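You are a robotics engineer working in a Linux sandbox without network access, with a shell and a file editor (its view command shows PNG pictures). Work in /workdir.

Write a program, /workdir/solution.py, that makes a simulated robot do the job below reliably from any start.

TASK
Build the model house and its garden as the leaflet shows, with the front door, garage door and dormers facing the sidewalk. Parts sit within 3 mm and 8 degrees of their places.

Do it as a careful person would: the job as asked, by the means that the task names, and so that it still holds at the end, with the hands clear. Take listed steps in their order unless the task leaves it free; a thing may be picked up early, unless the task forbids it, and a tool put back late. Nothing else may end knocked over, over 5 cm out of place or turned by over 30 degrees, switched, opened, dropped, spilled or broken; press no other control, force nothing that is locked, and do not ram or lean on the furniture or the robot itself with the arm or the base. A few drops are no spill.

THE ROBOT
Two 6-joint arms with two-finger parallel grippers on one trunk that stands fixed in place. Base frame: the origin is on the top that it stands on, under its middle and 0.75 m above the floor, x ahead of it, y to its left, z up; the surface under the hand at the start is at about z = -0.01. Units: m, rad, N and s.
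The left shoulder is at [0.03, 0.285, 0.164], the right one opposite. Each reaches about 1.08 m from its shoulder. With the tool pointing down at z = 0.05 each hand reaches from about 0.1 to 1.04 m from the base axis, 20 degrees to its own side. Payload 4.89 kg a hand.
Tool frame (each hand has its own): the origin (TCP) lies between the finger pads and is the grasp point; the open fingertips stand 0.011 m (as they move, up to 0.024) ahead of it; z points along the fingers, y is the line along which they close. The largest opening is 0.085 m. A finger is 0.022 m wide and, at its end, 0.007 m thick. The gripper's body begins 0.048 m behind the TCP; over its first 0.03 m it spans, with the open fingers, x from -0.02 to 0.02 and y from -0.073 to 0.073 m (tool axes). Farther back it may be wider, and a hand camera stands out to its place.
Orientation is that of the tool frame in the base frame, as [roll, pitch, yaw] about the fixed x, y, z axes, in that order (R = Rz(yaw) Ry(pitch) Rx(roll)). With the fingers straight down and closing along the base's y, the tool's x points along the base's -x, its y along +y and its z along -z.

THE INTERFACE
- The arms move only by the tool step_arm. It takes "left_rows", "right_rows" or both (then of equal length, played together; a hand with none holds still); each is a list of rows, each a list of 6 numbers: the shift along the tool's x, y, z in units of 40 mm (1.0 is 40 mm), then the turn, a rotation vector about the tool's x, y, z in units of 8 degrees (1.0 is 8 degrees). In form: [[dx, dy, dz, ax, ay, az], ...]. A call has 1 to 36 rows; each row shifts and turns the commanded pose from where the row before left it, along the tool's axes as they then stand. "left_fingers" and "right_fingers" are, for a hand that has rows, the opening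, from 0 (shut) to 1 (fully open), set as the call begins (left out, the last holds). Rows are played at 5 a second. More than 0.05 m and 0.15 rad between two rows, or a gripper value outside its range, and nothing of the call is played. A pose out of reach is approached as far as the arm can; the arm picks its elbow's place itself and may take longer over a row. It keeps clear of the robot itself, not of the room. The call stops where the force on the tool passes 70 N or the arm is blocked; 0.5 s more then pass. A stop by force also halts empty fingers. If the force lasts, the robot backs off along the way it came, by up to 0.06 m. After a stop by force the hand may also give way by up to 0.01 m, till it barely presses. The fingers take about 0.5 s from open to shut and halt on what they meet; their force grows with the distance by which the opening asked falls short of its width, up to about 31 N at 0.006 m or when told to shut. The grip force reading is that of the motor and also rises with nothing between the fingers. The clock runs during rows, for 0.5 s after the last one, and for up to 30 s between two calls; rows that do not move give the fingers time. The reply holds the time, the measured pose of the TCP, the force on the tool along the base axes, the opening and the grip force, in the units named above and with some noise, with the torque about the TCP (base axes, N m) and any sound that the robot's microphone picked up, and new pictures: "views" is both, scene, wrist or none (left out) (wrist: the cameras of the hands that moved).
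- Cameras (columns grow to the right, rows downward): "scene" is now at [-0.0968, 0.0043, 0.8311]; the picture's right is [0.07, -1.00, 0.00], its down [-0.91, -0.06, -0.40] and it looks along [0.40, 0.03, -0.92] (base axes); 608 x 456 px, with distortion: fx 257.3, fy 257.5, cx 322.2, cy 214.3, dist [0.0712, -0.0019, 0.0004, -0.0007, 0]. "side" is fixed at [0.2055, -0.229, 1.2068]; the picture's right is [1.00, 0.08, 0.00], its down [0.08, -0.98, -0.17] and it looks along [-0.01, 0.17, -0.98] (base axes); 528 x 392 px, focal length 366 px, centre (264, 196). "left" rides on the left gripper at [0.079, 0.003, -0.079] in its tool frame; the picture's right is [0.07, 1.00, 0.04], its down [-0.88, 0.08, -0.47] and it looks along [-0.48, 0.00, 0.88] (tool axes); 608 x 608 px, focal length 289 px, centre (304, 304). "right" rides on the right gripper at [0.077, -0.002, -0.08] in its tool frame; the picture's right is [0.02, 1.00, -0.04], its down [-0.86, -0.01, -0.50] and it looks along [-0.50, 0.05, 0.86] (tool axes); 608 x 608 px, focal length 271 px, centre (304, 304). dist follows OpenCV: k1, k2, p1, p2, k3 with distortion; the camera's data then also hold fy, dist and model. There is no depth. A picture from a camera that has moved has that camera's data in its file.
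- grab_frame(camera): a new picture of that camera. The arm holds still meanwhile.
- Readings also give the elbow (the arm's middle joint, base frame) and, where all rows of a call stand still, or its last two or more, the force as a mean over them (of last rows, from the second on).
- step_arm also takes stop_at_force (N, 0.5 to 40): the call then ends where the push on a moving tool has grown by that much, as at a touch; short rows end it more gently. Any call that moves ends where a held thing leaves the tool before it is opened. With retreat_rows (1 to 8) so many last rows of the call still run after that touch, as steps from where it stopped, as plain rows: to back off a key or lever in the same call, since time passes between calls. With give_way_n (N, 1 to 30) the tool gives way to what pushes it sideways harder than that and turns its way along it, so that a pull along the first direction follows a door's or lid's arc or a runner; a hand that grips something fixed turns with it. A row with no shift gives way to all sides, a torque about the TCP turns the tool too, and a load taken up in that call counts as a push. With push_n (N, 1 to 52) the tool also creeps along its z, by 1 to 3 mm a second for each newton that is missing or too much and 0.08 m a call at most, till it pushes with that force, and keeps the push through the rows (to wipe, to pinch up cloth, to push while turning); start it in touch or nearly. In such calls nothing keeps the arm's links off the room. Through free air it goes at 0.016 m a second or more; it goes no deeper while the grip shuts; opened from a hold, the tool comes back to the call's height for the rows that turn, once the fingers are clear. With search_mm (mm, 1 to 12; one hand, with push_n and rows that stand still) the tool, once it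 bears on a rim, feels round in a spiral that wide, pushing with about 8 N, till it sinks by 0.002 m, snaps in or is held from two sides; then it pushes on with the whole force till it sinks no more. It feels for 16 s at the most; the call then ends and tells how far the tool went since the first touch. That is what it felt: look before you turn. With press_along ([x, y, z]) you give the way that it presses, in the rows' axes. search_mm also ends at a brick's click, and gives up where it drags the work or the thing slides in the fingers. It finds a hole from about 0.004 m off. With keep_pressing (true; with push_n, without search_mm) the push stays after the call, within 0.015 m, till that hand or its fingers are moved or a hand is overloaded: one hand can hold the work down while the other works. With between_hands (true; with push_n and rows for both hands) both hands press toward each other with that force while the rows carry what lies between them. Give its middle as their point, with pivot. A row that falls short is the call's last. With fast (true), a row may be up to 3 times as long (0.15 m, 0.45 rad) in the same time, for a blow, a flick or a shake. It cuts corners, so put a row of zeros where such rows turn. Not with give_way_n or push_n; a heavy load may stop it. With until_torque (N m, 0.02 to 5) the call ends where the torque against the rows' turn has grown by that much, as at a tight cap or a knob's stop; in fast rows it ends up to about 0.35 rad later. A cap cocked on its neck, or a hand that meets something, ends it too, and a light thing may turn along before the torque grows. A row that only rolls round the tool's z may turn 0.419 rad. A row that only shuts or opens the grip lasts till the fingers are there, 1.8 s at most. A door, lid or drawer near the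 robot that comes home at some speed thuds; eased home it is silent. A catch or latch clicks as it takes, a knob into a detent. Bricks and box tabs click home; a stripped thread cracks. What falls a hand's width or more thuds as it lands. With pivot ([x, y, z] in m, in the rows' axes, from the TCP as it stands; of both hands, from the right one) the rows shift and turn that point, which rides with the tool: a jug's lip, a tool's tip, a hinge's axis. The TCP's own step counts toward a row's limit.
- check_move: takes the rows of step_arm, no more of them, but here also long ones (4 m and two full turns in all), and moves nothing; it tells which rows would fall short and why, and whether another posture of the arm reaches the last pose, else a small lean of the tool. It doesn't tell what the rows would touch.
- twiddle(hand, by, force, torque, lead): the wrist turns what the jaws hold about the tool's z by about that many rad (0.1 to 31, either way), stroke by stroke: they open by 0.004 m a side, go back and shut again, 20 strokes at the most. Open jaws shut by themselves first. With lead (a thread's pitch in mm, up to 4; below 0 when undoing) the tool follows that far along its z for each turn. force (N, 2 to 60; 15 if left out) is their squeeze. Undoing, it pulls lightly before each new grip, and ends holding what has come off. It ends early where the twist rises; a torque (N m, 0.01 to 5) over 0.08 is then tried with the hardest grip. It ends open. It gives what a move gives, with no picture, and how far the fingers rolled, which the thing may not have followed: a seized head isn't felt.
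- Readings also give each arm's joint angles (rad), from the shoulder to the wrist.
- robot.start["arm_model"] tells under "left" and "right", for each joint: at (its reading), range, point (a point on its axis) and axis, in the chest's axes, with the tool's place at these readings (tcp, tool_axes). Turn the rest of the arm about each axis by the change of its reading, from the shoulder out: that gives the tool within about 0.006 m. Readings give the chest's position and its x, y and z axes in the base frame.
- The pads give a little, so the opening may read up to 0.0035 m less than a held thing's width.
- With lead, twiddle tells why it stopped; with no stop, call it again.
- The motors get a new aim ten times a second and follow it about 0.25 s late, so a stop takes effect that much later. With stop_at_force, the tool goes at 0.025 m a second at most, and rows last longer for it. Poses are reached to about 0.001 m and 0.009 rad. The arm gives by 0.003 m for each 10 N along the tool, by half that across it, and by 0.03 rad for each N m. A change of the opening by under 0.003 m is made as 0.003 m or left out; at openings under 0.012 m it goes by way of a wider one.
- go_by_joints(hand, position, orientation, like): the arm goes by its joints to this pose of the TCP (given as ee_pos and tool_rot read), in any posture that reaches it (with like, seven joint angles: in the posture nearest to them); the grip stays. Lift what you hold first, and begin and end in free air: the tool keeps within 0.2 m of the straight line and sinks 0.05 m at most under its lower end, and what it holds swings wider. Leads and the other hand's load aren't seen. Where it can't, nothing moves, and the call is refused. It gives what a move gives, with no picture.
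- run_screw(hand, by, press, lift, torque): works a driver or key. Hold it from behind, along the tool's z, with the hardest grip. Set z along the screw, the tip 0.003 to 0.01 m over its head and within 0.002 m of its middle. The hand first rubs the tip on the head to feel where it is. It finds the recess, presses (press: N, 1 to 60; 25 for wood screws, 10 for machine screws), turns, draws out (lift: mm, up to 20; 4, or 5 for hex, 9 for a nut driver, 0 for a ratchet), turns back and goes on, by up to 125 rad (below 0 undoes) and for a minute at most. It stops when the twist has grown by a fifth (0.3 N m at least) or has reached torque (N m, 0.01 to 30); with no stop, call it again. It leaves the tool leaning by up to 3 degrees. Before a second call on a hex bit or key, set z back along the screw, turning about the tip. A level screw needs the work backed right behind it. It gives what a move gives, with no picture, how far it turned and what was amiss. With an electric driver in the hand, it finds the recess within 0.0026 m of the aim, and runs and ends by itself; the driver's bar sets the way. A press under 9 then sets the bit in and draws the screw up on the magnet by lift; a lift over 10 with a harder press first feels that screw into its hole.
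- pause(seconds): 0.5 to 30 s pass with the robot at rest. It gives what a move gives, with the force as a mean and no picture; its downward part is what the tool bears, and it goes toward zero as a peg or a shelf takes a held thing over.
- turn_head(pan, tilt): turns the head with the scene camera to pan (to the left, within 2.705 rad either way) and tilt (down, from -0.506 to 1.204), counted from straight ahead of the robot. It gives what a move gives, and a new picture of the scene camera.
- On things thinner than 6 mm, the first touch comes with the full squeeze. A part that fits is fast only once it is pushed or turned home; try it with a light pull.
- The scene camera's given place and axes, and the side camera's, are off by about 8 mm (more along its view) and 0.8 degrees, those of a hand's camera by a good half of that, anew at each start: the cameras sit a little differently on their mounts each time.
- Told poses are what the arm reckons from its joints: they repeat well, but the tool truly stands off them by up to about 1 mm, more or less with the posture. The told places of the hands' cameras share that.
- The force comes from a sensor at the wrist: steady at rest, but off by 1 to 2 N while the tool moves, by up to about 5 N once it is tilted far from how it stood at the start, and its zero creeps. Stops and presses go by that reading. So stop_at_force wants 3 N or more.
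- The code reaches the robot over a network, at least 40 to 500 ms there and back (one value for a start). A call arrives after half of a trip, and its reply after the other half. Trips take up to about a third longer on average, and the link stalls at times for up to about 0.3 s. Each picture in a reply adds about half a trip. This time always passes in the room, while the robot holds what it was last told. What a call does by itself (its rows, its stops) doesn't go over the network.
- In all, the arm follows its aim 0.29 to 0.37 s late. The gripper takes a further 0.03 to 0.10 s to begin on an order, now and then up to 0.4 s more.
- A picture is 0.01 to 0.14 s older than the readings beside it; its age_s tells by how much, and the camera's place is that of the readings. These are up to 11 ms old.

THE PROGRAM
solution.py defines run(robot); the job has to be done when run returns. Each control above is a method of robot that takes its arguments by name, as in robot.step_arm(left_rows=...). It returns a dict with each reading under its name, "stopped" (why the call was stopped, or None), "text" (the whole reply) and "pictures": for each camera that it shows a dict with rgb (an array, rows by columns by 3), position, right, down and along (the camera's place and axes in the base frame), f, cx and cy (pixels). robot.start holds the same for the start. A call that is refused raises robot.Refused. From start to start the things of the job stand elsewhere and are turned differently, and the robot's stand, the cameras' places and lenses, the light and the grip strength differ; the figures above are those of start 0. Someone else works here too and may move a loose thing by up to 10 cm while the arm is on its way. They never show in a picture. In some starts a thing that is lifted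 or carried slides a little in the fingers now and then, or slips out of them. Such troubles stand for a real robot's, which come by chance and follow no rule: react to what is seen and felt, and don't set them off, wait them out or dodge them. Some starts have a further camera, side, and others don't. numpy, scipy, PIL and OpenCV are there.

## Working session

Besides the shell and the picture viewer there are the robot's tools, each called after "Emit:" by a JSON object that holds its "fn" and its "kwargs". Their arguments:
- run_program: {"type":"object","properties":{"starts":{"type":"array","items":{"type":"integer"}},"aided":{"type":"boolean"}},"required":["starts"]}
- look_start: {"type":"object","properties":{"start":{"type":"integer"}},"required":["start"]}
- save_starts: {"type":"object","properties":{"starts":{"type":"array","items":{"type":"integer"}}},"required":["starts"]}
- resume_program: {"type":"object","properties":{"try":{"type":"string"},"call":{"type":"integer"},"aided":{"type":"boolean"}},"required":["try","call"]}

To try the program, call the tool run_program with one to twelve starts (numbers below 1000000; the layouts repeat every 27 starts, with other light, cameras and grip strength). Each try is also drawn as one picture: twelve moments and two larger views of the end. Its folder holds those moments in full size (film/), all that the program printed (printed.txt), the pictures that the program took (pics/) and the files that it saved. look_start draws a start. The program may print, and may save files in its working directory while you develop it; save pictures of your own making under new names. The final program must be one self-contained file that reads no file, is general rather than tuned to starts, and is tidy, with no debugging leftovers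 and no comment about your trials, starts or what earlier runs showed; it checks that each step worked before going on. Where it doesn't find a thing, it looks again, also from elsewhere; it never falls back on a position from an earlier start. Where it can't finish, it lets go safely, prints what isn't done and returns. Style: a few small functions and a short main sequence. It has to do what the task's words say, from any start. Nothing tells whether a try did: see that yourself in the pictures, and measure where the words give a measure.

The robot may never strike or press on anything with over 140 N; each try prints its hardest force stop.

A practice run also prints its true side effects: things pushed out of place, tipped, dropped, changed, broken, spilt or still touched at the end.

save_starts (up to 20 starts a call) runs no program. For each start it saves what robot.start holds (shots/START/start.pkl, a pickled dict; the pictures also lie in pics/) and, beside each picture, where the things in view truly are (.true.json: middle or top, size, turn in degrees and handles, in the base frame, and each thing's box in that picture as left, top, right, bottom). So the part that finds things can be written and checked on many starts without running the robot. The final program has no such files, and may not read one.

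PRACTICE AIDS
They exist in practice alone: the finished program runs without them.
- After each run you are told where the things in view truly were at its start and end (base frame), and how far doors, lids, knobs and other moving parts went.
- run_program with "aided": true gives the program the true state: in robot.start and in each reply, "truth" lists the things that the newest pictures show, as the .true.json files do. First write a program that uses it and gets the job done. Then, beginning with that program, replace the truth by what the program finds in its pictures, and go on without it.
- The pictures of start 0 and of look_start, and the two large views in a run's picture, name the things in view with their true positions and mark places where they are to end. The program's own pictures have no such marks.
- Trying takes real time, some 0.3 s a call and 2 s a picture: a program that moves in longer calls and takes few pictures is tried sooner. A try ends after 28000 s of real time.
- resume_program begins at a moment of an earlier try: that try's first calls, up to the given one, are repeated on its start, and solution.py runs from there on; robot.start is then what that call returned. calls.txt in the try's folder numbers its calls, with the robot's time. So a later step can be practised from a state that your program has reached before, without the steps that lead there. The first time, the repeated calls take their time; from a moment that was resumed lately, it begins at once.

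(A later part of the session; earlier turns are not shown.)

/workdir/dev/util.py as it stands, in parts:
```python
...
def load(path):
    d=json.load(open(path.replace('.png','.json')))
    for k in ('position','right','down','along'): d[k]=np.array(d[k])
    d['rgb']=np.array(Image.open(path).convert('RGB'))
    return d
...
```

```bash
cd /workdir; cat src/f_robot.py src/g_scene.py
```

```text
# ----------------------------------------------------------------- the robot
# Its links and hands are pictured as balls: x, y, z and radius.

OPEN = 0.085


def strung(a, b, radius, count):
    middles = np.linspace(a, b, count, axis=-2)
    return np.concatenate([middles, np.full_like(middles[..., :1], radius)], -1)


def stuffed(low, high, radius):
    """Balls that fill a box."""
    lines = [np.linspace(a + 0.8 * radius, b - 0.8 * radius, int((b - a) / (1.6 * radius) + 0.8))
             for a, b in zip(low, high)]
    return np.array(list(product(*lines, [radius])))


def fingertips(width):
    """How far the fingertips stand ahead of the TCP."""
    return np.sqrt(0.0575 ** 2 - (width / 2 - 0.0057) ** 2) - 0.033


@cache
def hand_balls(width):
    y, z = 500 * width, 1000 * fingertips(width)
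    finger = np.vstack([
        stuffed((-11, y, z - 3.2), (11, y + 7, z), 2), stuffed((-11, y + 1, z - 22), (11, y + 8, z - 3), 4.5),
        stuffed((-11, y + 1, z - 40), (11, y + 14, z - 21), 5),
        stuffed((-14, y + 1, z - 57), (14, y + 33, z - 41), 9),
        *[strung((x, y + 7.5, z - 46), (x, 13, -77), 9, 5) for x in (-12, 12)],
        strung((0, y + 24, z - 54), (0, 54 + y / 6, -65 - y / 2), 14, 3)])
    body = [*[strung((0, side, -92), (0, side, -150), 36, 3) for side in (-10, 10)],
            stuffed((-32, -18, -72), (32, 18, -51), 8),
            strung((85, 0, -92), (45, 0, -125), 20, 3), strung((-50, -10, -105), (-50, 10, -105), 20, 2)]
    return np.vstack([finger, finger * (1, -1, 1, 1), *body]) / 1000


def placed(T, balls):
    middles = apply(T, balls[:, :3])
    return np.concatenate([middles, np.broadcast_to(balls[:, 3:], middles[..., :1].shape)], -1)


def gap_between(a, b):
    """The least gap between two sets of balls, for each of many postures."""
    p, q = a[..., :3], b[..., :3]
    squares = dot(p, p)[..., None] + dot(q, q)[..., None, :] - 2 * p @ np.swapaxes(q, -1, -2)
    return (np.sqrt(abs(squares)) - a[..., 3:] - b[..., None, :, 3]).min((-1, -2))


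def behind(balls, eye, rays, slack):
    """Which of the rays from the eye pass one of the balls within the slack."""
    sight, radius = balls[:, :3] - eye, balls[:, 3] + slack
    apart = norm(sight, axis=1) > radius + 0.015
    return (rays @ sight[apart].T > np.sqrt((dot(sight, sight) - radius ** 2)[apart])).any(-1)


def camera_pose(picture):
    axes = np.c_[picture["right"], picture["down"], picture["along"]]
    return pose(picture["position"], Rotation.from_matrix(axes).as_matrix())


class Arm:
    """One arm: its last readings, what it can reach, and its moves and pictures."""

    def __init__(self, robot, name):
        self.robot, self.name, self.other, self.held, self.hold = robot, name, None, None, None
        self.shoulder = np.add(robot.start["chest position"], robot.start["arm_model"][name]["point"][0])
        self.side = np.sign(self.shoulder[1])
        away = 140 * DEG * self.side
        self.parked = pose(self.shoulder + 0.48 * heading(away) + 0.19 * Z, turn(away * Z) @ DOWN)
        self.read(robot.start)
        self.camera = robot.start["pictures"][name]
        self.mount = inv(self.T) @ camera_pose(self.camera)
        self.lens, self.slack, self.white = np.eye(4), 0.008, None

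    def read(self, reply):
        name = self.name
        self.T = pose(reply[name + "_ee_pos"], Rotation.from_euler("xyz", reply[name + "_tool_rot"]).as_matrix())
        self.width, self.force = reply[name + "_width"], np.array(reply[name + "_force"])
        if self.held:
            self.held.T = self.T @ self.hold

    def wrist(self, place, z):
        """The wrist's middle, the direction of the elbow's axis and that of the wrist's second axis."""
        middle = place - 0.242 * z
        x, y, _ = np.moveaxis(middle - self.shoulder, -1, 0)
        across = heading(np.arctan2(y, x) + self.side * np.arcsin(np.minimum(0.134 / np.hypot(x, y), 1)) + 90 * DEG)
        return middle, across, unit(np.cross(z, across))

    def links(self, T):
        """The balls of base and upper arm, of the forearm and of the wrist, and whether T is in reach."""
        z, shoulder = T[..., :3, 2], self.shoulder + 0 * place_of(T)
        middle, across, axis = self.wrist(place_of(T), z)
        end, inward, ahead = middle - 0.1 * axis, -self.side * across, np.cross(across, Z)
        out, up = dot(end - shoulder, ahead), (end - shoulder)[..., 2]
        span = np.hypot(out, up)
        lean = np.arctan2(out, up) - np.arccos(np.clip((0.425 ** 2 - 0.392 ** 2 + span ** 2) / (0.85 * span), -1, 1))
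        elbow = shoulder + 0.425 * (np.sin(lean)[..., None] * ahead + np.cos(lean)[..., None] * Z)
        upper = [strung(shoulder - 0.14 * Z, shoulder + 0.02 * Z, 0.062, 5),
                 strung(shoulder + 0.04 * inward, shoulder + 0.158 * inward, 0.062, 4),
                 strung(shoulder + 0.138 * inward, elbow + 0.138 * inward, 0.053, 12)]
        fore = [strung(elbow + 0.027 * inward, elbow + 0.147 * inward, 0.06, 3),
                strung(elbow + 0.007 * inward, end - 0.127 * inward, 0.042, 10)]
        wrist = [strung(end - 0.147 * inward, end, 0.042, 5), strung(end, middle + 0.01 * axis, 0.042, 4),
                 strung(middle - 0.02 * z, middle + 0.1 * z, 0.042, 4)]
        reached = (span < 0.805) & (out > 0.05) & (dot(middle - shoulder, ahead) > 0.08)
        reached &= (abs(dot(z, across)) < 0.88) & (abs(self.bearings(T)[..., 6]) < 3)
        reached &= (ahead[..., 0] > 0) | (self.side * ahead[..., 1] > 0.22)
        return *(np.concatenate(group, -2) for group in (upper, fore, wrist)), reached

    def balls(self, T):
        return np.concatenate([*self.links(T)[:3], placed(T, hand_balls(self.width))], -2)

    def can_take(self, poses, spare=0.0):
        """Which of the poses the arm reaches without coming close to itself or the other arm."""
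        upper, fore, wrist, fine = self.links(poses)
        hand = placed(poses, np.array([(0, 0, -0.11, 0.05), (0.085, 0, -0.092, 0.022), (-0.05, 0, -0.1, 0.025),
                                       *product([0], (-0.05, 0.05), (-0.075, -0.04, -0.005), [0.025])]))
        other = np.vstack(self.other.links(self.other.parked)[:2])
        for a, b, least in ((wrist, upper, 0.046), (hand, upper, 0.034), (hand, fore, 0.03),
                            (wrist, other, 0.035), (hand, other, 0.03), (fore, other, 0.035)):
            fine[fine] = gap_between(a[fine], b if b is other else b[fine]) > least + spare
        return fine

    def bearings(self, T):
        """A pose as angle, distance and height from the shoulder, direction of the fingers, and roll."""
        x, y, height = np.moveaxis(place_of(T) - self.shoulder, -1, 0)
        angle, z = np.arctan2(y, x), T[..., :3, 2]
        axis = self.wrist(place_of(T), z)[2]
        return np.stack([angle, np.hypot(x, y), height, dot(z, heading(angle)), dot(z, heading(angle + 90 * DEG)),
                         z[..., 2], np.arctan2(dot(axis, T[..., :3, 1]), -dot(axis, T[..., :3, 0]))], -1)

    def poses_at(self, bearings):
        angle, distance, height, out, aside, up, roll = bearings.T[..., None]
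        ahead = heading(angle[:, 0])
        place = self.shoulder + distance * ahead + height * Z
        z = unit(out * ahead + aside * np.cross(Z, ahead) + up * Z)
        axis = self.wrist(place, z)[2]
        x = -axis * np.cos(roll) - np.cross(z, axis) * np.sin(roll)
        return pose(place, np.stack([x, np.cross(z, x), z], -1))

    def way(self, stops, stride):
        """Poses at most a stride apart, from here through the stops, easing into each."""
        poses = [self.T]
        for a, b in pairwise(self.bearings(np.array([self.T, *stops]))):
            rough = self.poses_at(np.linspace(a, b, 21))
            hops = inv(rough[:-1]) @ rough[1:]
            count = int(20 * max(norm(place_of(hops), axis=1).max(), norm(turn_of(hops), axis=1).max() / 3) / stride) + 1
            shares = np.convolve(np.ones(count), (0.25, 0.5, 0.25)).cumsum() / count
            poses += list(self.poses_at(a + np.outer(shares, b - a)))
        return np.array(poses)

    def move(self, *stops, stride=0.047, opening=None, wait=0, **guards):
        """Moves through the stops, then stands for some rows; tells why the move was cut short, if it was."""
        poses = self.way(stops, stride)
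        rows = [[*place_of(hop) / 0.04, *turn_of(hop) / (8 * DEG)] for hop in inv(poses[:-1]) @ poses[1:]]
        rows = np.array(rows + [[0] * 6] * wait, float)
        if opening is not None:
            guards[self.name + "_fingers"] = float(np.clip(opening / OPEN, 0, 1))
        for first in range(0, len(rows), 36):
            reply = self.robot.step_arm(**{self.name + "_rows": rows[first:first + 36].tolist()}, **guards)
            self.read(reply)
            if reply["stopped"]:
                return reply["stopped"]
        return None

    def blank_view(self, T, balls):
        """A view without a picture, free wherever the balls don't cover it."""
        view = View(None, T, self.camera["f"], np.array([self.camera["cx"], self.camera["cy"]]) - 0.5, None)
        rows, columns = self.camera["rgb"].shape[:2]
        rays = view.rays(np.dstack(np.meshgrid(np.arange(0.5, columns, 2), np.arange(0.5, rows, 2))))
        slack = np.where(balls[:, 3] > 0.04, 0.016, self.slack)
        covered = np.array([behind(balls, view.eye, row, slack) for row in rays]).repeat(2, 0).repeat(2, 1)
        return replace(view, free=ndimage.binary_erosion(~covered[:rows, :columns], iterations=2))

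    def look(self):
        """A new view, tinted so that the table, which fills most of the first one, is grey."""
        picture = self.robot.grab_frame(camera=self.name)["pictures"][self.name]
        image = cv2.GaussianBlur(picture["rgb"].astype(np.float32), (0, 0), 0.6)
        robot = np.vstack([self.balls(self.T), self.other.balls(self.other.T)])
        view = self.blank_view(camera_pose(picture) @ self.lens, robot)
        if self.white is None:
            self.white = np.percentile(image[view.free], 65, axis=0).astype(np.float32)
        return replace(view, image=image * (TABLE_SHADE / self.white))


# ------------------------------------------------- getting about above the table

CLEAR = 0.015


class Scene:
    """The arms and all that is known to stand around them."""

    def __init__(self, robot):
        self.arms = left, right = Arm(robot, "left"), Arm(robot, "right")
        left.other, right.other = right, left
        self.table, self.scale, self.unknown = -0.005, 0.001, 0.29
        self.fixed = [Thing(shape, pose(place * (X + Y), np.eye(3) / 1000))
                      for shape, place in ((POST, 0), (STAND, left.shoulder), (STAND, right.shoulder))]
        self.built, self.loose, self.views = [], [], []

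    def things(self, *but):
        return [thing for thing in self.fixed + self.built + self.loose if thing not in but]


class Obstacles:
    """Tells how much room an arm and its load have among the things."""

    def __init__(self, scene, *but):
        self.floor = scene.table + scene.unknown
        self.points = KDTree(np.vstack([apply(thing.T, thing.shape.points) for thing in scene.things(*but)]),
                             balanced_tree=False)

    def gap(self, balls, enough=0.03):
        gaps = np.where(balls[..., 3] < 0.05, balls[..., 2] - balls[..., 3] - self.floor, enough).min(1)
        for radius in np.unique(balls[:1, :, 3]):
            middles = balls[:, balls[0, :, 3] == radius, :3]
            gaps = np.minimum(gaps, self.points.query(middles, distance_upper_bound=radius + enough)[0].min(1) - radius)
        return gaps

    def allow(self, arm, poses, least, width, load=(), spare=0.0):
        """Which of the poses the arm can take while hand and load keep the least gap."""
        fine = arm.can_take(poses, spare)
        links = np.concatenate(arm.links(poses[fine])[:3], 1)[:, 10:]
        fine[fine] = self.gap(links) > 0.018 + spare
        fine[fine] = self.gap(placed(poses[fine], np.vstack([hand_balls(width), *load])), least + 1e-4) > least
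        return fine


def load_balls(shape, hold):
    return [np.pad(apply(hold, np.vstack([some(shape.corners, 40), some(shape.points, 120)])), ((0, 0), (0, 1)))]


def load_of(arm):
    return load_balls(arm.held.shape, arm.hold) if arm.held else []


def detours(arm, start, goal):
    """Lists of stops between two poses: none, then ever higher ones, then ones chosen by chance."""
    ends = arm.bearings(np.array([start, goal]))
    yield []
    for height, distance in product(np.arange(ends[:, 2].max(), 0.25, 0.025), (None, 0.4)):
        stops = np.linspace(*ends, 4)
        stops[:, 2] = height
        stops[1:3, 1] = distance
        yield list(arm.poses_at(stops if distance else stops[::3]))
    chance = np.random.default_rng(0)
    for spread in np.linspace(0.3, 2, 400):
        stops = np.linspace(*ends, 7)[[1, 5]] + chance.normal(size=(2, 7)) * spread * (0.2, 0.08, 0.08, 0.2, 0.2, 0, 1)
        yield list(arm.poses_at(stops + spread * np.array([0, 0.03, 0.08, 0, 0, 0, 0])))


def travel(scene, arm, goal, opening=None):
    """Goes to the goal through free air, once the other arm is out of the way."""
    if norm(place_of(arm.other.T - arm.other.parked)) > 0.02 and goal is not arm.parked:
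        travel(scene, arm.other, arm.other.parked)
    obstacles, load, width = Obstacles(scene, arm.held), load_of(arm), max(arm.width, opening or 0)
    for stops in detours(arm, arm.T, goal):
        if obstacles.allow(arm, arm.way([*stops, goal], 0.06)[2:-2], 0, width, load).all():
            way = arm.way([*stops, goal], 0.008)
            midway = np.all([norm(way - end, axis=(1, 2)) > 0.02 for end in (arm.T, goal)], 0)
            if obstacles.allow(arm, way[midway], 0.7 * CLEAR, width, load).all():
                return reach(arm, *stops, goal, opening=opening)
    raise Setback("no free way was found")


def reach(arm, *stops, wait=2, **options):
    """Moves as told and makes sure that the hand got there."""
    stopped = arm.move(*stops, wait=wait, **options)
    if stopped or norm(place_of(arm.T - stops[-1])) > 0.012:
        raise Setback(stopped or "the arm fell short")


# ------------------------------------------------------------- looking around


def aimed(arm, target, roll, tilt, distance):
    """The tool's pose for a picture of the target; roll and tilt, in degrees, say from which side."""
    x, y, _ = target - arm.shoulder
    axes = turn((np.arctan2(y, x) + arm.side * roll * DEG) * Z) @ turn(-tilt * DEG * Y) @ DOWN
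    return pose(target - axes @ (place_of(arm.mount) + distance * turn(-12 * DEG * Y) @ Z), axes)


def in_sight(scene, view, spots, sight):
    seen = view.shows(spots) & (norm(spots - view.eye, axis=1) < sight)
    seen[seen] = ~hidden_by(scene.fixed + scene.built, view, spots[seen])
    return seen


def lookouts(scene, arm, spots, distance):
    """Free poses of the arm, each with its camera's place and the spots that it would show."""
    poses = np.array([aimed(arm, spot, roll, tilt, distance) for spot in some(spots, 12 + len(spots) // 16)
                      for roll in range(-135, 181, 45) for tilt in (-10, 20, 40)])
    blank = arm.blank_view(arm.mount @ arm.lens, hand_balls(OPEN))
    for T in poses[Obstacles(scene).allow(arm, poses, 1.5 * CLEAR, OPEN, spare=0.01)]:
        view = replace(blank, T=T @ blank.T)
        covered = behind(np.vstack(arm.links(T)[:2]), view.eye, unit(spots - view.eye), 0.025)
        yield arm, T, view.eye, in_sight(scene, view, spots, 1.35 * distance) & ~covered


def look_at(scene, spots, distance, times, views=()):
    """Takes pictures till each spot has been seen so many times, from different sides."""
    options = [option for arm in scene.arms for option in lookouts(scene, arm, spots, distance)]
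    views, wanted = list(views), np.full(len(spots), float(times))
    for count in range(60 if options else 0):
        if count == len(views):
            worth = np.array([seen @ np.maximum(wanted, 0) for *_, seen in options])
            if worth.max() <= 0.008 * len(spots):
                break
            cost = [0.3 + norm(place_of(T - arm.T)) + 0.15 * norm(axes_of(T) - axes_of(arm.T)) for arm, T, *_ in options]
            arm, T, *_ = options.pop(np.argmax(worth / np.square(cost) * (worth > 0.008 * len(spots))))
            travel(scene, arm, T, OPEN)
            views.append(arm.look())
        wanted -= in_sight(scene, views[count], spots, 1.35 * distance)
        options = [option for option in options if norm(option[2] - views[count].eye) > 0.3 * distance]
        if not options:
            break
    return views


def grid(xs, ys, z=0.0):
    return np.array(list(product(xs, ys, [z])))


def find_plate(scene, arm):
    """A first idea of where the base plate lies, from high above the table."""
    for x, y in product((0.28, 0.38), (0, 0.2, -0.15)):
        travel(scene, arm, aimed(arm, np.array([x, y, 0]), 50, 5, 0.42), OPEN)
        view = arm.look()
        layers = Layers([view], grid((0, 0.7), (-0.5, 0.5), scene.table), 0.006, sight=0.6)
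        for plate in layers.guesses(PLATE, pose(PLATE_HEIGHT * scene.scale * Z, np.eye(3) * scene.scale), 1):
            return plate
    raise Setback("the base plate wasn't found")


def circle_plate(scene, arm, plate):
    """Views of the plate from all sides."""
    poses = np.array([aimed(arm, apply(plate.T, x * X), *side) for x, *side in (
        (0, 160, 0, 0.26), (70, 90, 20, 0.25), (0, 45, 25, 0.33), (-90, 20, -5, 0.24), (90, 0, -5, 0.24),
        (-50, -60, 20, 0.25), (0, -120, 15, 0.28))])
    for T in poses[Obstacles(scene).allow(arm, poses, CLEAR, OPEN, spare=0.005)]:
        travel(scene, arm, T, OPEN)
        yield arm.look()


def calibrate(arm, plate, views):
    """Measures the plate, the kit's size and how the arm's camera sits; gives the views set right."""
    spread = np.array([0.01, 0.01, 0.01, 0, 0, 0.05, 0.05, *[0.005] * 3, *[0.01] * 3, 0.001, 0.001])
    for shape, pictures, reaches in ((LAWN, [in_green(view) for view in views], (24, 20, 16, 12, 8, 6, 4, 3)),
                                     (PLATE, views, (3, 2, 1.5))):
        def moved(x):
            return nudge(x[:6], plate.middle) @ plate.T @ pose(axes=np.eye(3) * (1 + x[6]))

        def sights(x):
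            T = nudge(np.r_[0 * Z, x[13:], 0], plate.middle) @ moved(x)
            return [(shape, T, replace(view, T=view.T @ arm.lens @ nudge(x[7:13])), ()) for view in pictures]

        found = adjust(sights, spread, reaches)
        plate.T, arm.lens, arm.slack = moved(found), arm.lens @ nudge(found[7:13]), 0
    return [replace(view, T=view.T @ arm.lens) for view in views]


def take_in_room(scene):
    """Finds the plate, and from it the table's height, the leaflet and the wall."""
    for arm in scene.arms:
        bearings = arm.bearings(arm.T)
        bearings[1:3] = 0.44, 0.19
        reach(arm, raised(arm.T, 0.03), *arm.poses_at(bearings[None]), wait=0)
    plate, leaflet, wall = find_plate(scene, scene.arms[0]), Thing(LEAFLET, None), Thing(ROOM, None)
    scene.built, scene.fixed, scene.unknown = [plate], scene.fixed + [leaflet, wall], 0.1
    for arm in (None, *scene.arms):
        scene.views += calibrate(arm, plate, list(circle_plate(scene, arm, plate))) if arm else []
        scene.scale, scene.table = norm(plate.T[:3, 0]), apply(plate.T, -PLATE_HEIGHT * Z)[2]
        wall.T = pose(apply(plate.T, -PLATE_HEIGHT * Z), axes_of(plate.T) / 1000)
        leaflet.T = wall.T @ pose(175 * Y, np.eye(3) * 1.25)
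    leaflet.T = find_leaflet(scene.views, wall.T).T
    scene.top = apply(wall.T, grid(range(-560, 561, 40), range(-320, 401, 40), 15))
```

```bash
cd /workdir/dev; ls; for f in build.py core.py t_log.py t_survey.py fake.py rec.py geo.py util.py q.py; do echo "=== $f"; cat $f; done
```

```text
build.py
cal0.pkl
cal0.py
cal16.pkl
cal16.py
cal2.py
core.py
explore_base.py
fake.py
geo.py
kinerr.py
leaf.py
lim.py
parts.py
pegs.py
plate.py
plate0.pkl
q.py
q2.py
rec.py
sizes.py
t_log.py
t_survey.py
tab.py
util.py
=== build.py
"""build.py [dev files...]: solution.py = src/*.py + dev tails"""
import glob,sys
open('/workdir/solution.py','w').write(''.join(open(f).read() for f in sorted(glob.glob('/workdir/src/*.py'))+['/workdir/dev/'+a for a in sys.argv[1:]]))
=== core.py
import glob as _g, os as _o
for _f in sorted(_g.glob('/workdir/src/*.py')): exec(compile(open(_f).read(),_f,'exec'))
=== t_log.py

# ---- dev logging
import pickle, time, traceback
np.set_printoptions(precision=4,suppress=True,linewidth=220)
def say(*a): print('[%.0f]'%time.process_time(),*a,file=open('log.txt','a'))
class Recorder:
    def __init__(s,robot):
        s.robot=robot;s.start=robot.start;s.Refused=robot.Refused;s.n=0;s.f=open('calls.pkl','wb');s.keep('start',{},robot.start)
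    def keep(s,name,kw,o):
        o=dict(o);o['pictures']={k:dict(p,rgb=cv2.imencode('.png',p['rgb'])[1]) for k,p in o.get('pictures',{}).items() if k in('left','right')}
        pickle.dump((name,kw,o),s.f);s.f.flush()
    def __getattr__(s,name):
        def call(**kw):
            o=getattr(s.robot,name)(**kw);s.n+=1;s.keep(name,kw,o);s.last=o
            if name=='step_arm':
                h='left' if 'left_rows' in kw else 'right'
                say('  #%d'%s.n,h,len(kw[h+'_rows']),'t',o['time'],o[h+'_ee_pos'],'F',o[h+'_force'],'w',o[h+'_width'],o['stopped'] or '',{k:v for k,v in o.items() if k not in s.start and 'allow a turn' not in k and 'mean' not in k} or '')
            else: say('  #%d'%s.n,name,kw)
            return o
        return call
=== t_survey.py
def run(robot):
    robot=Recorder(robot);scene=Scene(robot)
    take_in_room(scene)
    say('scale',scene.scale,'table',scene.table,[np.r_[place_of(a.lens),turn_of(a.lens)] for a in scene.arms])
    n=len(scene.views)
    scene.views=look_at(scene,scene.top,.28,3,scene.views)
    print(n,len(scene.views),round(scene.scale*1000,4),round(scene.table,4),round(time.process_time()))
    pickle.dump(dict(views=[(cv2.imencode('.png',np.clip(v.image*32,0,65535).astype('u2')>>4<<4)[1],v.T,v.f,v.centre,np.packbits(v.free)) for v in scene.views],
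        T=[t.T for t in scene.things()],scale=scene.scale,table=scene.table,top=scene.top,lens=[a.lens for a in scene.arms],white=[a.white for a in scene.arms]),open('survey.pkl','wb'))
=== fake.py
from geo import *
import time
class Fake:
    Refused=Exception
    def __init__(s,n):
        s.start=pickle.load(open(f'../shots/{n}/start.pkl','rb'));s.o=dict(s.start);s.t=0;s.calls=0
    def T(s,h): return pose(s.o[h+'_ee_pos'],Rotation.from_euler('xyz',s.o[h+'_tool_rot']).as_matrix())
    def step_arm(s,**kw):
        h='left' if 'left_rows' in kw else 'right';T=s.T(h);s.calls+=1
        for r in np.array(kw[h+'_rows']):
            assert norm(r[:3])*.04<=.05 and norm(r[3:])*8*DEG<=.15,r
            T=T@pose(r[:3]*.04,turn(r[3:]*8*DEG));s.t+=.2
        s.t+=.7;s.o[h+'_ee_pos']=T[:3,3];s.o[h+'_tool_rot']=Rotation.from_matrix(T[:3,:3]).as_euler('xyz')
        if h+'_fingers' in kw: s.o[h+'_width']=kw[h+'_fingers']*.085
        return s.o
    def grab_frame(s,camera):
        p=dict(s.start['pictures'][camera]);T0=pose(s.start[camera+'_ee_pos'],Rotation.from_euler('xyz',s.start[camera+'_tool_rot']).as_matrix())
        C=s.T(camera)@inv(T0)@camera_pose(p);p.update(position=C[:3,3],right=C[:3,0],down=C[:3,1],along=C[:3,2]);return {'pictures':{camera:p}}
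=== rec.py
from geo import *
import core,time,os,sys,glob,json
NAMES={'brick ground floor':'GROUND_FLOOR','upper floor':'UPPER_FLOOR','main roof':'MAIN_ROOF','dormer':'DORMER','chimney':'CHIMNEY','brick garage':'GARAGE','garage roof':'GARAGE_ROOF','porch deck':'DECK','porch roof':'PORCH_ROOF','porch column':'COLUMN','round model tree':'ROUND_TREE','model cypress':'CYPRESS','model hedge':'HEDGE','picket fence':'FENCE'}
def nameof(s): return [k for k,v in vars(core).items() if v is s][0]
def calls(run):
    with open(f'/workdir/runs/{run}/calls.pkl','rb') as f:
        while True:
            try: yield pickle.load(f)
            except EOFError: return
def dec(o): return dict(o,pictures={k:dict(p,rgb=cv2.imdecode(p['rgb'],1)) for k,p in o['pictures'].items()})
class Rec:
    def __init__(s,run):
        s.run=run;s.C=list(calls(run));s.start=dec(s.C[0][2]);s.scene=Scene(s);s.A={a.name:a for a in s.scene.arms}
        s.pics=[i for i,c in enumerate(s.C) if c[0]=='grab_frame'];s.layout=int(run.split('start')[1])%27
    def grab_frame(s,camera): return dec(s.C[s.i][2])
    def hand(s,i): return s.A[s.C[i][1]['camera']]
    def view(s,i):
        s.i=j=i
        while 'left_ee_pos' not in s.C[j][2]: j-=1
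        for a in s.A.values(): a.read(s.C[j][2])
        return s.hand(i).look()
    def room(s):
        todo=list(s.pics)
        def circle(scene,arm,plate):
            for k in range(7):
                if s.hand(todo[0]) is arm: yield s.view(todo.pop(0))
        keep=core.reach,core.travel,core.circle_plate
        core.reach=lambda *a,**k:0;core.travel=lambda *a,**k:s.view(todo.pop(0));core.circle_plate=circle
        take_in_room(s.scene);core.reach,core.travel,core.circle_plate=keep;s.rest=todo;return s.scene
    def truth(s):
        out={}
        for f in glob.glob(f'/workdir/shots/{s.layout}/pics/*.true.json'):
            for t in json.load(open(f))['things']: out[t['name'],tuple(t['centre'])]=t
        return [Thing(getattr(core,NAMES[t['name']]),pose((*t['centre'][:2],s.scene.table),turn(t['yaw']*DEG*Z)*s.scene.scale)) for t in out.values()]
def paint(v,things,others=()):
    im=np.clip(v.image*1.15,0,255).astype('u1');im[~v.free]//=2
    for t in things:
        for q in expected_edges(t.shape,t.T,v,[o for o in others if o is not t])[2]: cv2.circle(im,tuple((q*16).astype(int)),6,(255,0,255),-1,cv2.LINE_AA,4)
    return im[::-1,::-1]
=== geo.py
from core import *
from util import sheet,pickle,Image
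np.set_printoptions(precision=3,suppress=True,linewidth=200)
def mkview(p,mask=True):
    im=p['rgb'].astype('f4')
    free=np.ones(im.shape[:2],bool)
    if mask:
        g=cv2.GaussianBlur(im,(0,0),1.5);dark=(g.max(2)<60)&(np.ptp(g,axis=2)<14)
        dark=ndimage.binary_closing(np.pad(dark,12,'edge'),iterations=7)[12:-12,12:-12]
        lab,n=ndimage.label(dark);m=np.isin(lab,np.setdiff1d(lab[-1],[0]));m[:270]=0
        free=~ndimage.binary_dilation(m,iterations=9)
    free[:4]=free[-4:]=0;free[:,:4]=free[:,-4:]=0
    U,_,V=np.linalg.svd(np.c_[p['right'],p['down'],p['along']])
    return View(cv2.GaussianBlur(im,(0,0),.6),pose(p['position'],U@V),p['f'],np.array([p['cx'],p['cy']])-.5,free)
def draw(v,items,zoom=4,pad=12,size=None):
    px=np.vstack([expected_edges(s,T,v)[2] for s,T in items]+[np.zeros((0,2))])
    if not len(px): return Image.new('RGB',(size or 50,size or 50))
    c=(px.min(0)+px.max(0))/2;r=np.ptp(px,axis=0).max()/2+pad
    if size: zoom=size/(2*r)
    M=np.array([[zoom,0,-(c[0]-r)*zoom],[0,zoom,-(c[1]-r)*zoom]]);n=int(round(2*r*zoom))
    im=np.clip(cv2.warpAffine(v.image,M,(n,n),flags=cv2.INTER_CUBIC)*1.2,0,255).astype('u1')
    for q in px@M[:,:2].T+M[:,2]: cv2.circle(im,(int(q[0]*16),int(q[1]*16)),14,(255,0,255),-1,cv2.LINE_AA,4)
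    return Image.fromarray(im[::-1,::-1])
def solve(state,x,sig,reaches,loss=.4):
    """state(x)-> list of (shape,T,view); x prior at its start with sigma sig"""
    x0=x.copy();x=x.copy()
    for reach in reaches:
        S=state(x);obs=[]
        for s,T,v in S:
            k,P,px,n=expected_edges(s,T,v)
            d,w=nearest_edges(v,px,n,reach) if len(k) else (np.zeros(0),)*2
            obs.append((k,px,n,d,w))
        f=lambda S:np.concatenate([dot(v.pixels(apply(T,s.edges[o[0]]))-o[1],o[2]) for (s,T,v),o in zip(S,obs)])
        J=np.stack([f(state(x+1e-6*sig*e))*1e6 for e in np.eye(len(x))],1)
        d,w=[np.concatenate([o[i] for o in obs]) for i in (3,4)];st=np.zeros(len(x))
        for c in (reach/2,reach/4,max(loss,reach/8),max(loss,reach/8)):
            W=w/(1+((d-J@st)/c)**2)**2*4
            st=np.linalg.solve(J.T@(W[:,None]*J)+np.eye(len(x)),J.T@(W*d)-(x-x0)/sig)
        x+=st*sig
    print('median residual',np.median(abs(d-J@st)),len(d))
    return x
=== util.py
import json, glob, numpy as np, os, pickle, cv2
from PIL import Image
def load(path):
    d=json.load(open(path.replace('.png','.json')))
    for k in ('position','right','down','along'): d[k]=np.array(d[k])
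    d['rgb']=np.array(Image.open(path).convert('RGB'))
    return d
def ray(p,u,v):
    x,y=(u-p['cx'])/p['f'],(v-p['cy'])/p.get('fy',p['f'])
    if 'dist' in p:
        K=np.array([[p['f'],0,p['cx']],[0,p['fy'],p['cy']],[0,0,1]])
        x,y=cv2.undistortPoints(np.array([[[u,v]]],float),K,np.array(p['dist']))[0,0]
    d=p['right']*x+p['down']*y+p['along']
    return d/np.linalg.norm(d)
def tri(obs):
    A=np.zeros((3,3));b=np.zeros(3)
    for p,u,v in obs:
        d=ray(p,u,v);M=np.eye(3)-np.outer(d,d);A+=M;b+=M@p['position']
    return np.linalg.solve(A,b)
def onz(p,u,v,z):
    d=ray(p,u,v);return p['position']+d*(z-p['position'][2])/d[2]
def sheet(ims,cols,path,size=None):
    ims=[Image.fromarray(i) if isinstance(i,np.ndarray) else (Image.open(i) if isinstance(i,str) else i) for i in ims]
    if size: ims=[i.resize(size,Image.LANCZOS) for i in ims]
    w=max(i.width for i in ims);h=max(i.height for i in ims)
    W=Image.new('RGB',(cols*w,-(-len(ims)//cols)*h))
    for k,i in enumerate(ims): W.paste(i,((k%cols)*w,(k//cols)*h))
    W.save(path)
=== q.py
from rec import *
KINDS=[getattr(core,n) for n in NAMES.values()]
out={};ims=[]
for run in('008_start5','008_start8','008_start1','008_start26'):
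    r=Rec(run);sc=r.room();V=sc.views+[r.view(i) for i in r.rest];TT=r.truth()
    t=time.time();L=Layers([without(v,sc.things()) for v in V],sc.top-.015*Z);t1=time.time()
    for k,(s,rest) in enumerate([(s,np.eye(4)) for s in KINDS+[RACK]]+[(RACK,pose(35*Z,turn(90*DEG*X)))]):
        o=[];B=[]
        for g in L.guesses(s,pose(axes=np.eye(3)*sc.scale)@rest,6):
            e,th=checked(g,V,sc.things(),12 if s is FENCE else 1);B.append((e,th))
            n=min(TT,key=lambda t:norm((t.middle-th.middle)[:2]));d=norm((n.middle-th.middle)[:2])
            o.append('%s%02d'%('*' if n.shape is s and d<.003 else '',e*100))
        out.setdefault((k,nameof(s)),[]).append(' '.join(o).ljust(22))
        if s is FENCE:
            th=max(B,key=lambda b:b[0])[1];ims+=[draw(v,[(s,th.T)],size=400) for v in best_views(V,th.middle,4)]
    print(t1-t,time.time()-t1)
for k,v in out.items(): print(k[1].ljust(13),'|'.join(v))
sheet(ims,4,'../view/a.png')
```

```bash
cd /workdir/dev; cat parts.py | head -80; echo ======; cat q2.py | head -60; python3 - <<'E'
import pickle
L=pickle.load(open('../runs/006_start16/log.pkl','rb'))
print(type(L),len(L))
for e in L:
    print(e[0] if not isinstance(e,dict) else e.keys(),end='; ')
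E
```

```text
from geo import *
import sys,functools
def pegs(g,z): return [turned([(g.r,z),(g.r,z+6-g.c),(g.r-g.c,z+6)],s*g.p,0,12) for s in(1,-1)]
def wins(xs,g,y): return [panel(x,g.w,g.z0,g.z1,y) for x in xs]
def onroof(g,L,W,x,y):
    r=patch(L,W,0,x,y);r[:,2]=36-(36-g.e)*abs(r[:,1])/(g.W/2);return r
M={
'brick ground floor':(dict(p=38,r=3.9,c=1,w=16,z0=14,z1=31,a=45,f1=-58,f2=40,fw=36,dx=-15,dw=17,d0=8,d1=35),lambda g:([box(150,54,0,40)]+pegs(g,40),wins((-g.a,0,g.a),g,27)+wins([g.f1],g,-27)+[panel(g.f2,g.fw,g.z0,g.z1,-27),panel(g.dx,g.dw,g.d0,g.d1,-27)])),
'upper floor':(dict(p=60,r=3.9,c=1,w=14,z0=9,z1=25,a=56,b=20),lambda g:([box(150,54,0,32)]+pegs(g,32),wins((-g.a,-g.b,g.b,g.a),g,27)+wins((-g.a,-g.b,g.b,g.a),g,-27))),
'brick garage':(dict(p=20,r=3.7,c=1,w=46,z0=0.2,z1=26),lambda g:([box(60,54,0,34)]+pegs(g,34),wins([0],g,-27))),
'garage roof':(dict(e=8),lambda g:([gabled(60,58,g.e,26)],[])),
'porch roof':(dict(e=8),lambda g:([crosswise(gabled(30,56,g.e,20))],[])),
'main roof':(dict(e=8,W=59,dx=34,dy=-15,dL=23,dW=21,cx=62,cy=6,cL=15),lambda g:([gabled(156,g.W,g.e,36)],[onroof(g,g.dL,g.dW,s*g.dx,g.dy) for s in(1,-1)]+[onroof(g,g.cL,g.cL,g.cx,g.cy)])),
'porch deck':(dict(x=18,y=0,L=11.8),lambda g:([box(56,30,0,13)],[patch(g.L,g.L,13,s*g.x,g.y) for s in(1,-1)])),
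'dormer':(dict(e=23,w=14,z0=8,z1=21,L=20,W=22),lambda g:([crosswise(gabled(g.L,g.W,g.e,32))],wins([0],g,g.L/2)+wins([0],g,-g.L/2))),
'chimney':(dict(w=14,h=34.5),lambda g:([box(g.w,g.w,0,g.h),box(16,16,g.h,37)],[])),
'porch column':(dict(w=11,h=40),lambda g:([box(g.w,g.w,0,g.h)],[])),
'model hedge':(dict(L=56,w=14,h=21),lambda g:([box(g.L,g.w,0,g.h)],[])),
'round model tree':(dict(r=3.7,r0=9,z0=26,r1=15.5,z1=31,z2=40,z3=48,r4=14,z4=58,r5=6),lambda g:([turned([(g.r-1,0),(g.r,1),(g.r,g.z0)],sides=12),turned([(g.r0,g.z0),(g.r1,g.z1),(18,g.z2),(18,g.z3),(g.r4,g.z4),(g.r5,64)])],[])),
'model cypress':(dict(r=3.7,r0=6,z0=24,z2=32,z3=46,r4=7,z4=68,r5=1),lambda g:([turned([(g.r-1,0),(g.r,1),(g.r,g.z0)],sides=12),turned([(g.r0,g.z0),(11,g.z2),(11,g.z3),(g.r4,g.z4),(g.r5,86)])],[])),
'picket fence':(dict(h=5,w=4,d=8,t=3),lambda g:([box(70,10,0,g.h)]+[box(g.w,g.t,g.h,23,i*g.d) for i in range(-4,5)],[])),
}
D={n:[] for n in M}
for run,cal,sc in(('005_start0','cal0',1.0547e-3),('006_start16','cal16',1.0818e-3)):
    x=pickle.load(open(cal+'.pkl','rb'))
    for p in pickle.load(open(f'../runs/{run}/log.pkl','rb')):
        n,k=p['tag'].split(':')
        if n not in M or k in('under',): continue
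        h=p['hand'];v=mkview(p,n not in('main roof','model cypress') or k!='side');i=6 if h=='left' else 18;v.T=nudge(x[i+6:i+12],.31*X)@v.T@nudge(x[i:i+6],0*X)
        g=h if k!='side' else {'left':'right','right':'left'}[h];ee=np.array(p['obs'][g+'_ee_pos'])
        t=min([t for t in p['truth'] if t['name']==n],key=lambda t:norm(t['centre']-ee),default=None)
        if t is None and n=='picket fence' and k!='held': t=dict(centre=[.648,-.435,.0046],yaw=91) if k!='side' else dict(centre=ee-[0,0,.0186],yaw=p['obs'][g+'_tool_rot'][2]/DEG)
        if t is None or (k=='side' and t['centre'][2]<.1) or k=='held' and t['centre'][2]>.1 or (n=='main roof' and cal=='cal16'): continue
        sh=Shape([(s,0) for s in M[n][1](type('g',(),M[n][0]))[0]])
        T=pose(t['centre'],turn(t['yaw']*DEG*Z)*sc)@pose(-sh.middle)
        if k=='side':
            w=p['obs'][g+'_width'];E=pose(ee,Rotation.from_euler('xyz',p['obs'][g+'_tool_rot']).as_matrix());m=v.free.astype('u1')
            for s in(1,-1): cv2.fillConvexPoly(m,cv2.convexHull(v.pixels(apply(E,box(.025,.012,-.05,np.sqrt(.0575**2-(w/2-.0057)**2)-.032,0,s*(w/2+.005)).reshape(-1,3))).astype('i4')),0)
            v.free=m>0
        D[n].append((T,v,k))
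ims=[]
for n in (sys.argv[1:] or M):
    G,f=M[n];N=len(G)
    @functools.lru_cache(4)
    def shape(vals):
        S,K=f(type('g',(),dict(zip(G,vals))));return Shape([(s,0) for s in S],[(m,0) for m in K],1.7)
    def state(x): return [(shape(tuple(x[:N])),nudge(x[N+6*i:N+6*i+6],T[:3,3])@T,v) for i,(T,v,k) in enumerate(D[n])]
    x=solve(state,np.r_[list(G.values()),np.zeros(6*len(D[n]))].astype(float),np.array([1.]*N+([.0005]*3+[.007]*3)*len(D[n])),(6,5,4,3,3,2,2,1.5))
    print('  ',n,{k:round(float(v),2) for k,v in zip(G,x)})
    S=state(x);ks=[k for _,_,k in D[n]]
    for k in ('open','side'):
        if k in ks: s,T,v=S[ks.index(k)+(n=='brick ground floor' and k=='side')];ims.append(draw(v,[(s,T)],size=270 if len(sys.argv)<2 else 500))
sheet(ims,7 if len(sys.argv)<2 else 3,'../view/a.png')
======
from util import *
ims=[]
gx,gy=np.meshgrid(np.arange(1.05,-.2,-.003),np.arange(.75,-.75,-.003),indexing='ij')
for s in [20,21,22,23,24,25,26,27]:
    p=load(f'../shots/{s}/pics/000_scene.png')
    P=np.stack([gx,gy,0*gx-.005],-1)-p['position'];q=P@np.c_[p['right'],p['down'],p['along']];q=q[...,:2]/q[...,2:]
    r2=(q**2).sum(-1,keepdims=True);d=p.get('dist',[0,0]);q=q*(1+d[0]*r2+d[1]*r2**2)
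    im=cv2.remap(p['rgb'],(q*[p['f'],p.get('fy',p['f'])]+[p['cx'],p['cy']]).astype('f4'),None,cv2.INTER_LINEAR)
    for x in (0,.5,.75): im[int((1.05-x)/.003),::4]=(255,0,0)
    for y in (-.6,0,.6): im[::4,int((.75-y)/.003)]=(255,0,0)
    cv2.putText(im,str(s),(5,20),0,.7,(255,255,0),2);ims.append(im)
sheet(ims,4,'../view/a.png')
<class 'list'> 47
dict_keys(['position', 'right', 'down', 'along', 'f', 'cx', 'cy', 'age_s', 'rgb', 'tag', 'hand', 'truth', 'obs']); dict_keys(['position', 'right', 'down', 'along', 'f', 'cx', 'cy', 'age_s', 'rgb', 'tag', 'hand', 'truth', 'obs']); dict_keys(['position', 'right', 'down', 'along', 'f', 'cx', 'cy', 'age_s', 'rgb', 'tag', 'hand', 'truth', 'obs']); dict_keys(['position', 'right', 'down', 'along', 'f', 'cx', 'cy', 'age_s', 'rgb', 'tag', 'hand', 'truth', 'obs']); dict_keys(['position', 'right', 'down', 'along', 'f', 'cx', 'cy', 'age_s', 'rgb', 'tag', 'hand', 'truth', 'obs']); dict_keys(['position', 'right', 'down', 'along', 'f', 'cx', 'cy', 'age_s', 'rgb', 'tag', 'hand', 'truth', 'obs']); dict_keys(['position', 'right', 'down', 'along', 'f', 'cx', 'cy', 'age_s', 'rgb', 'tag', 'hand', 'truth', 'obs']); dict_keys(['position', 'right', 'down', 'along', 'f', 'cx', 'cy', 'age_s', 'rgb', 'tag', 'hand', 'truth', 'obs']); dict_keys(['position', 'right', 'down', 'along', 'f', 'cx', 'cy', 'age_s', 'rgb', 'tag', 'hand', 'truth', 'obs']); dict_keys(['position', 'right', 'down', 'along', 'f', 'cx', 'cy', 'age_s', 'rgb', 'tag', 'hand', 'truth', 'obs']); dict_keys(['position', 'right', 'down', 'along', 'f', 'cx', 'cy', 'age_s', 'rgb', 'tag', 'hand', 'truth', 'obs']); dict_keys(['position', 'right', 'down', 'along', 'f', 'cx', 'cy', 'age_s', 'rgb', 'tag', 'hand', 'truth', 'obs']); dict_keys(['position', 'right', 'down', 'along', 'f', 'cx', 'cy', 'age_s',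 'rgb', 'tag', 'hand', 'truth', 'obs']); dict_keys(['position', 'right', 'down', 'along', 'f', 'cx', 'cy', 'age_s', 'rgb', 'tag', 'hand', 'truth', 'obs']); dict_keys(['position', 'right', 'down', 'along', 'f', 'cx', 'cy', 'age_s', 'rgb', 'tag', 'hand', 'truth', 'obs']); dict_keys(['position', 'right', 'down', 'along', 'f', 'cx', 'cy', 'age_s', 'rgb', 'tag', 'hand', 'truth', 'obs']); dict_keys(['position', 'right', 'down', 'along', 'f', 'cx', 'cy', 'age_s', 'rgb', 'tag', 'hand', 'truth', 'obs']); dict_keys(['position', 'right', 'down', 'along', 'f', 'cx', 'cy', 'age_s', 'rgb', 'tag', 'hand', 'truth', 'obs']); dict_keys(['position', 'right', 'down', 'along', 'f', 'cx', 'cy', 'age_s', 'rgb', 'tag', 'hand', 'truth', 'obs']); dict_keys(['position', 'right', 'down', 'along', 'f', 'cx', 'cy', 'age_s', 'rgb', 'tag', 'hand', 'truth', 'obs']); dict_keys(['position', 'right', 'down', 'along', 'f', 'cx', 'cy', 'age_s', 'rgb', 'tag', 'hand', 'truth', 'obs']); dict_keys(['position', 'right', 'down', 'along', 'f', 'cx', 'cy', 'age_s', 'rgb', 'tag', 'hand', 'truth', 'obs']); dict_keys(['position', 'right', 'down', 'along', 'f', 'cx', 'cy', 'age_s', 'rgb', 'tag', 'hand', 'truth', 'obs']); dict_keys(['position', 'right', 'down', 'along', 'f', 'cx', 'cy', 'age_s', 'rgb', 'tag', 'hand', 'truth', 'obs']); dict_keys(['position', 'right', 'down', 'along', 'f', 'cx', 'cy', 'age_s', 'rgb', 'tag', 'hand', 'truth', 'obs']); dict_keys(['position', 'right', 'down', 'along', 'f', 'cx', 'cy', 'age_s', 'rgb', 'tag', 'hand', 'truth', 'obs']); dict_keys(['position', 'right', 'down', 'along', 'f', 'cx', 'cy', 'age_s', 'rgb', 'tag', 'hand', 'truth', 'obs']); dict_keys(['position', 'right', 'down', 'along', 'f', 'cx', 'cy', 'age_s', 'rgb', 'tag', 'hand', 'truth', 'obs']); dict_keys(['position', 'right', 'down',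 'along', 'f', 'cx', 'cy', 'age_s', 'rgb', 'tag', 'hand', 'truth', 'obs']); dict_keys(['position', 'right', 'down', 'along', 'f', 'cx', 'cy', 'age_s', 'rgb', 'tag', 'hand', 'truth', 'obs']); dict_keys(['position', 'right', 'down', 'along', 'f', 'cx', 'cy', 'age_s', 'rgb', 'tag', 'hand', 'truth', 'obs']); dict_keys(['position', 'right', 'down', 'along', 'f', 'cx', 'cy', 'age_s', 'rgb', 'tag', 'hand', 'truth', 'obs']); dict_keys(['position', 'right', 'down', 'along', 'f', 'cx', 'cy', 'age_s', 'rgb', 'tag', 'hand', 'truth', 'obs']); dict_keys(['position', 'right', 'down', 'along', 'f', 'cx', 'cy', 'age_s', 'rgb', 'tag', 'hand', 'truth', 'obs']); dict_keys(['position', 'right', 'down', 'along', 'f', 'cx', 'cy', 'age_s', 'rgb', 'tag', 'hand', 'truth', 'obs']); dict_keys(['position', 'right', 'down', 'along', 'f', 'cx', 'cy', 'age_s', 'rgb', 'tag', 'hand', 'truth', 'obs']); dict_keys(['position', 'right', 'down', 'along', 'f', 'cx', 'cy', 'age_s', 'rgb', 'tag', 'hand', 'truth', 'obs']); dict_keys(['position', 'right', 'down', 'along', 'f', 'cx', 'cy', 'age_s', 'rgb', 'tag', 'hand', 'truth', 'obs']); dict_keys(['position', 'right', 'down', 'along', 'f', 'cx', 'cy', 'age_s', 'rgb', 'tag', 'hand', 'truth', 'obs']); dict_keys(['position', 'right', 'down', 'along', 'f', 'cx', 'cy', 'age_s', 'rgb', 'tag', 'hand', 'truth', 'obs']); dict_keys(['position', 'right', 'down', 'along', 'f', 'cx', 'cy', 'age_s', 'rgb', 'tag', 'hand', 'truth', 'obs']); dict_keys(['position', 'right', 'down', 'along', 'f', 'cx', 'cy', 'age_s', 'rgb', 'tag', 'hand', 'truth', 'obs']); dict_keys(['position', 'right', 'down', 'along', 'f', 'cx', 'cy', 'age_s', 'rgb', 'tag', 'hand', 'truth', 'obs']); dict_keys(['position', 'right', 'down', 'along', 'f', 'cx', 'cy', 'age_s', 'rgb', 'tag', 'hand', 'truth', 'obs']);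 dict_keys(['position', 'right', 'down', 'along', 'f', 'cx', 'cy', 'age_s', 'rgb', 'tag', 'hand', 'truth', 'obs']); dict_keys(['position', 'right', 'down', 'along', 'f', 'cx', 'cy', 'age_s', 'rgb', 'tag', 'hand', 'truth', 'obs']); dict_keys(['position', 'right', 'down', 'along', 'f', 'cx', 'cy', 'age_s', 'rgb', 'tag', 'hand', 'truth', 'obs']); 
```

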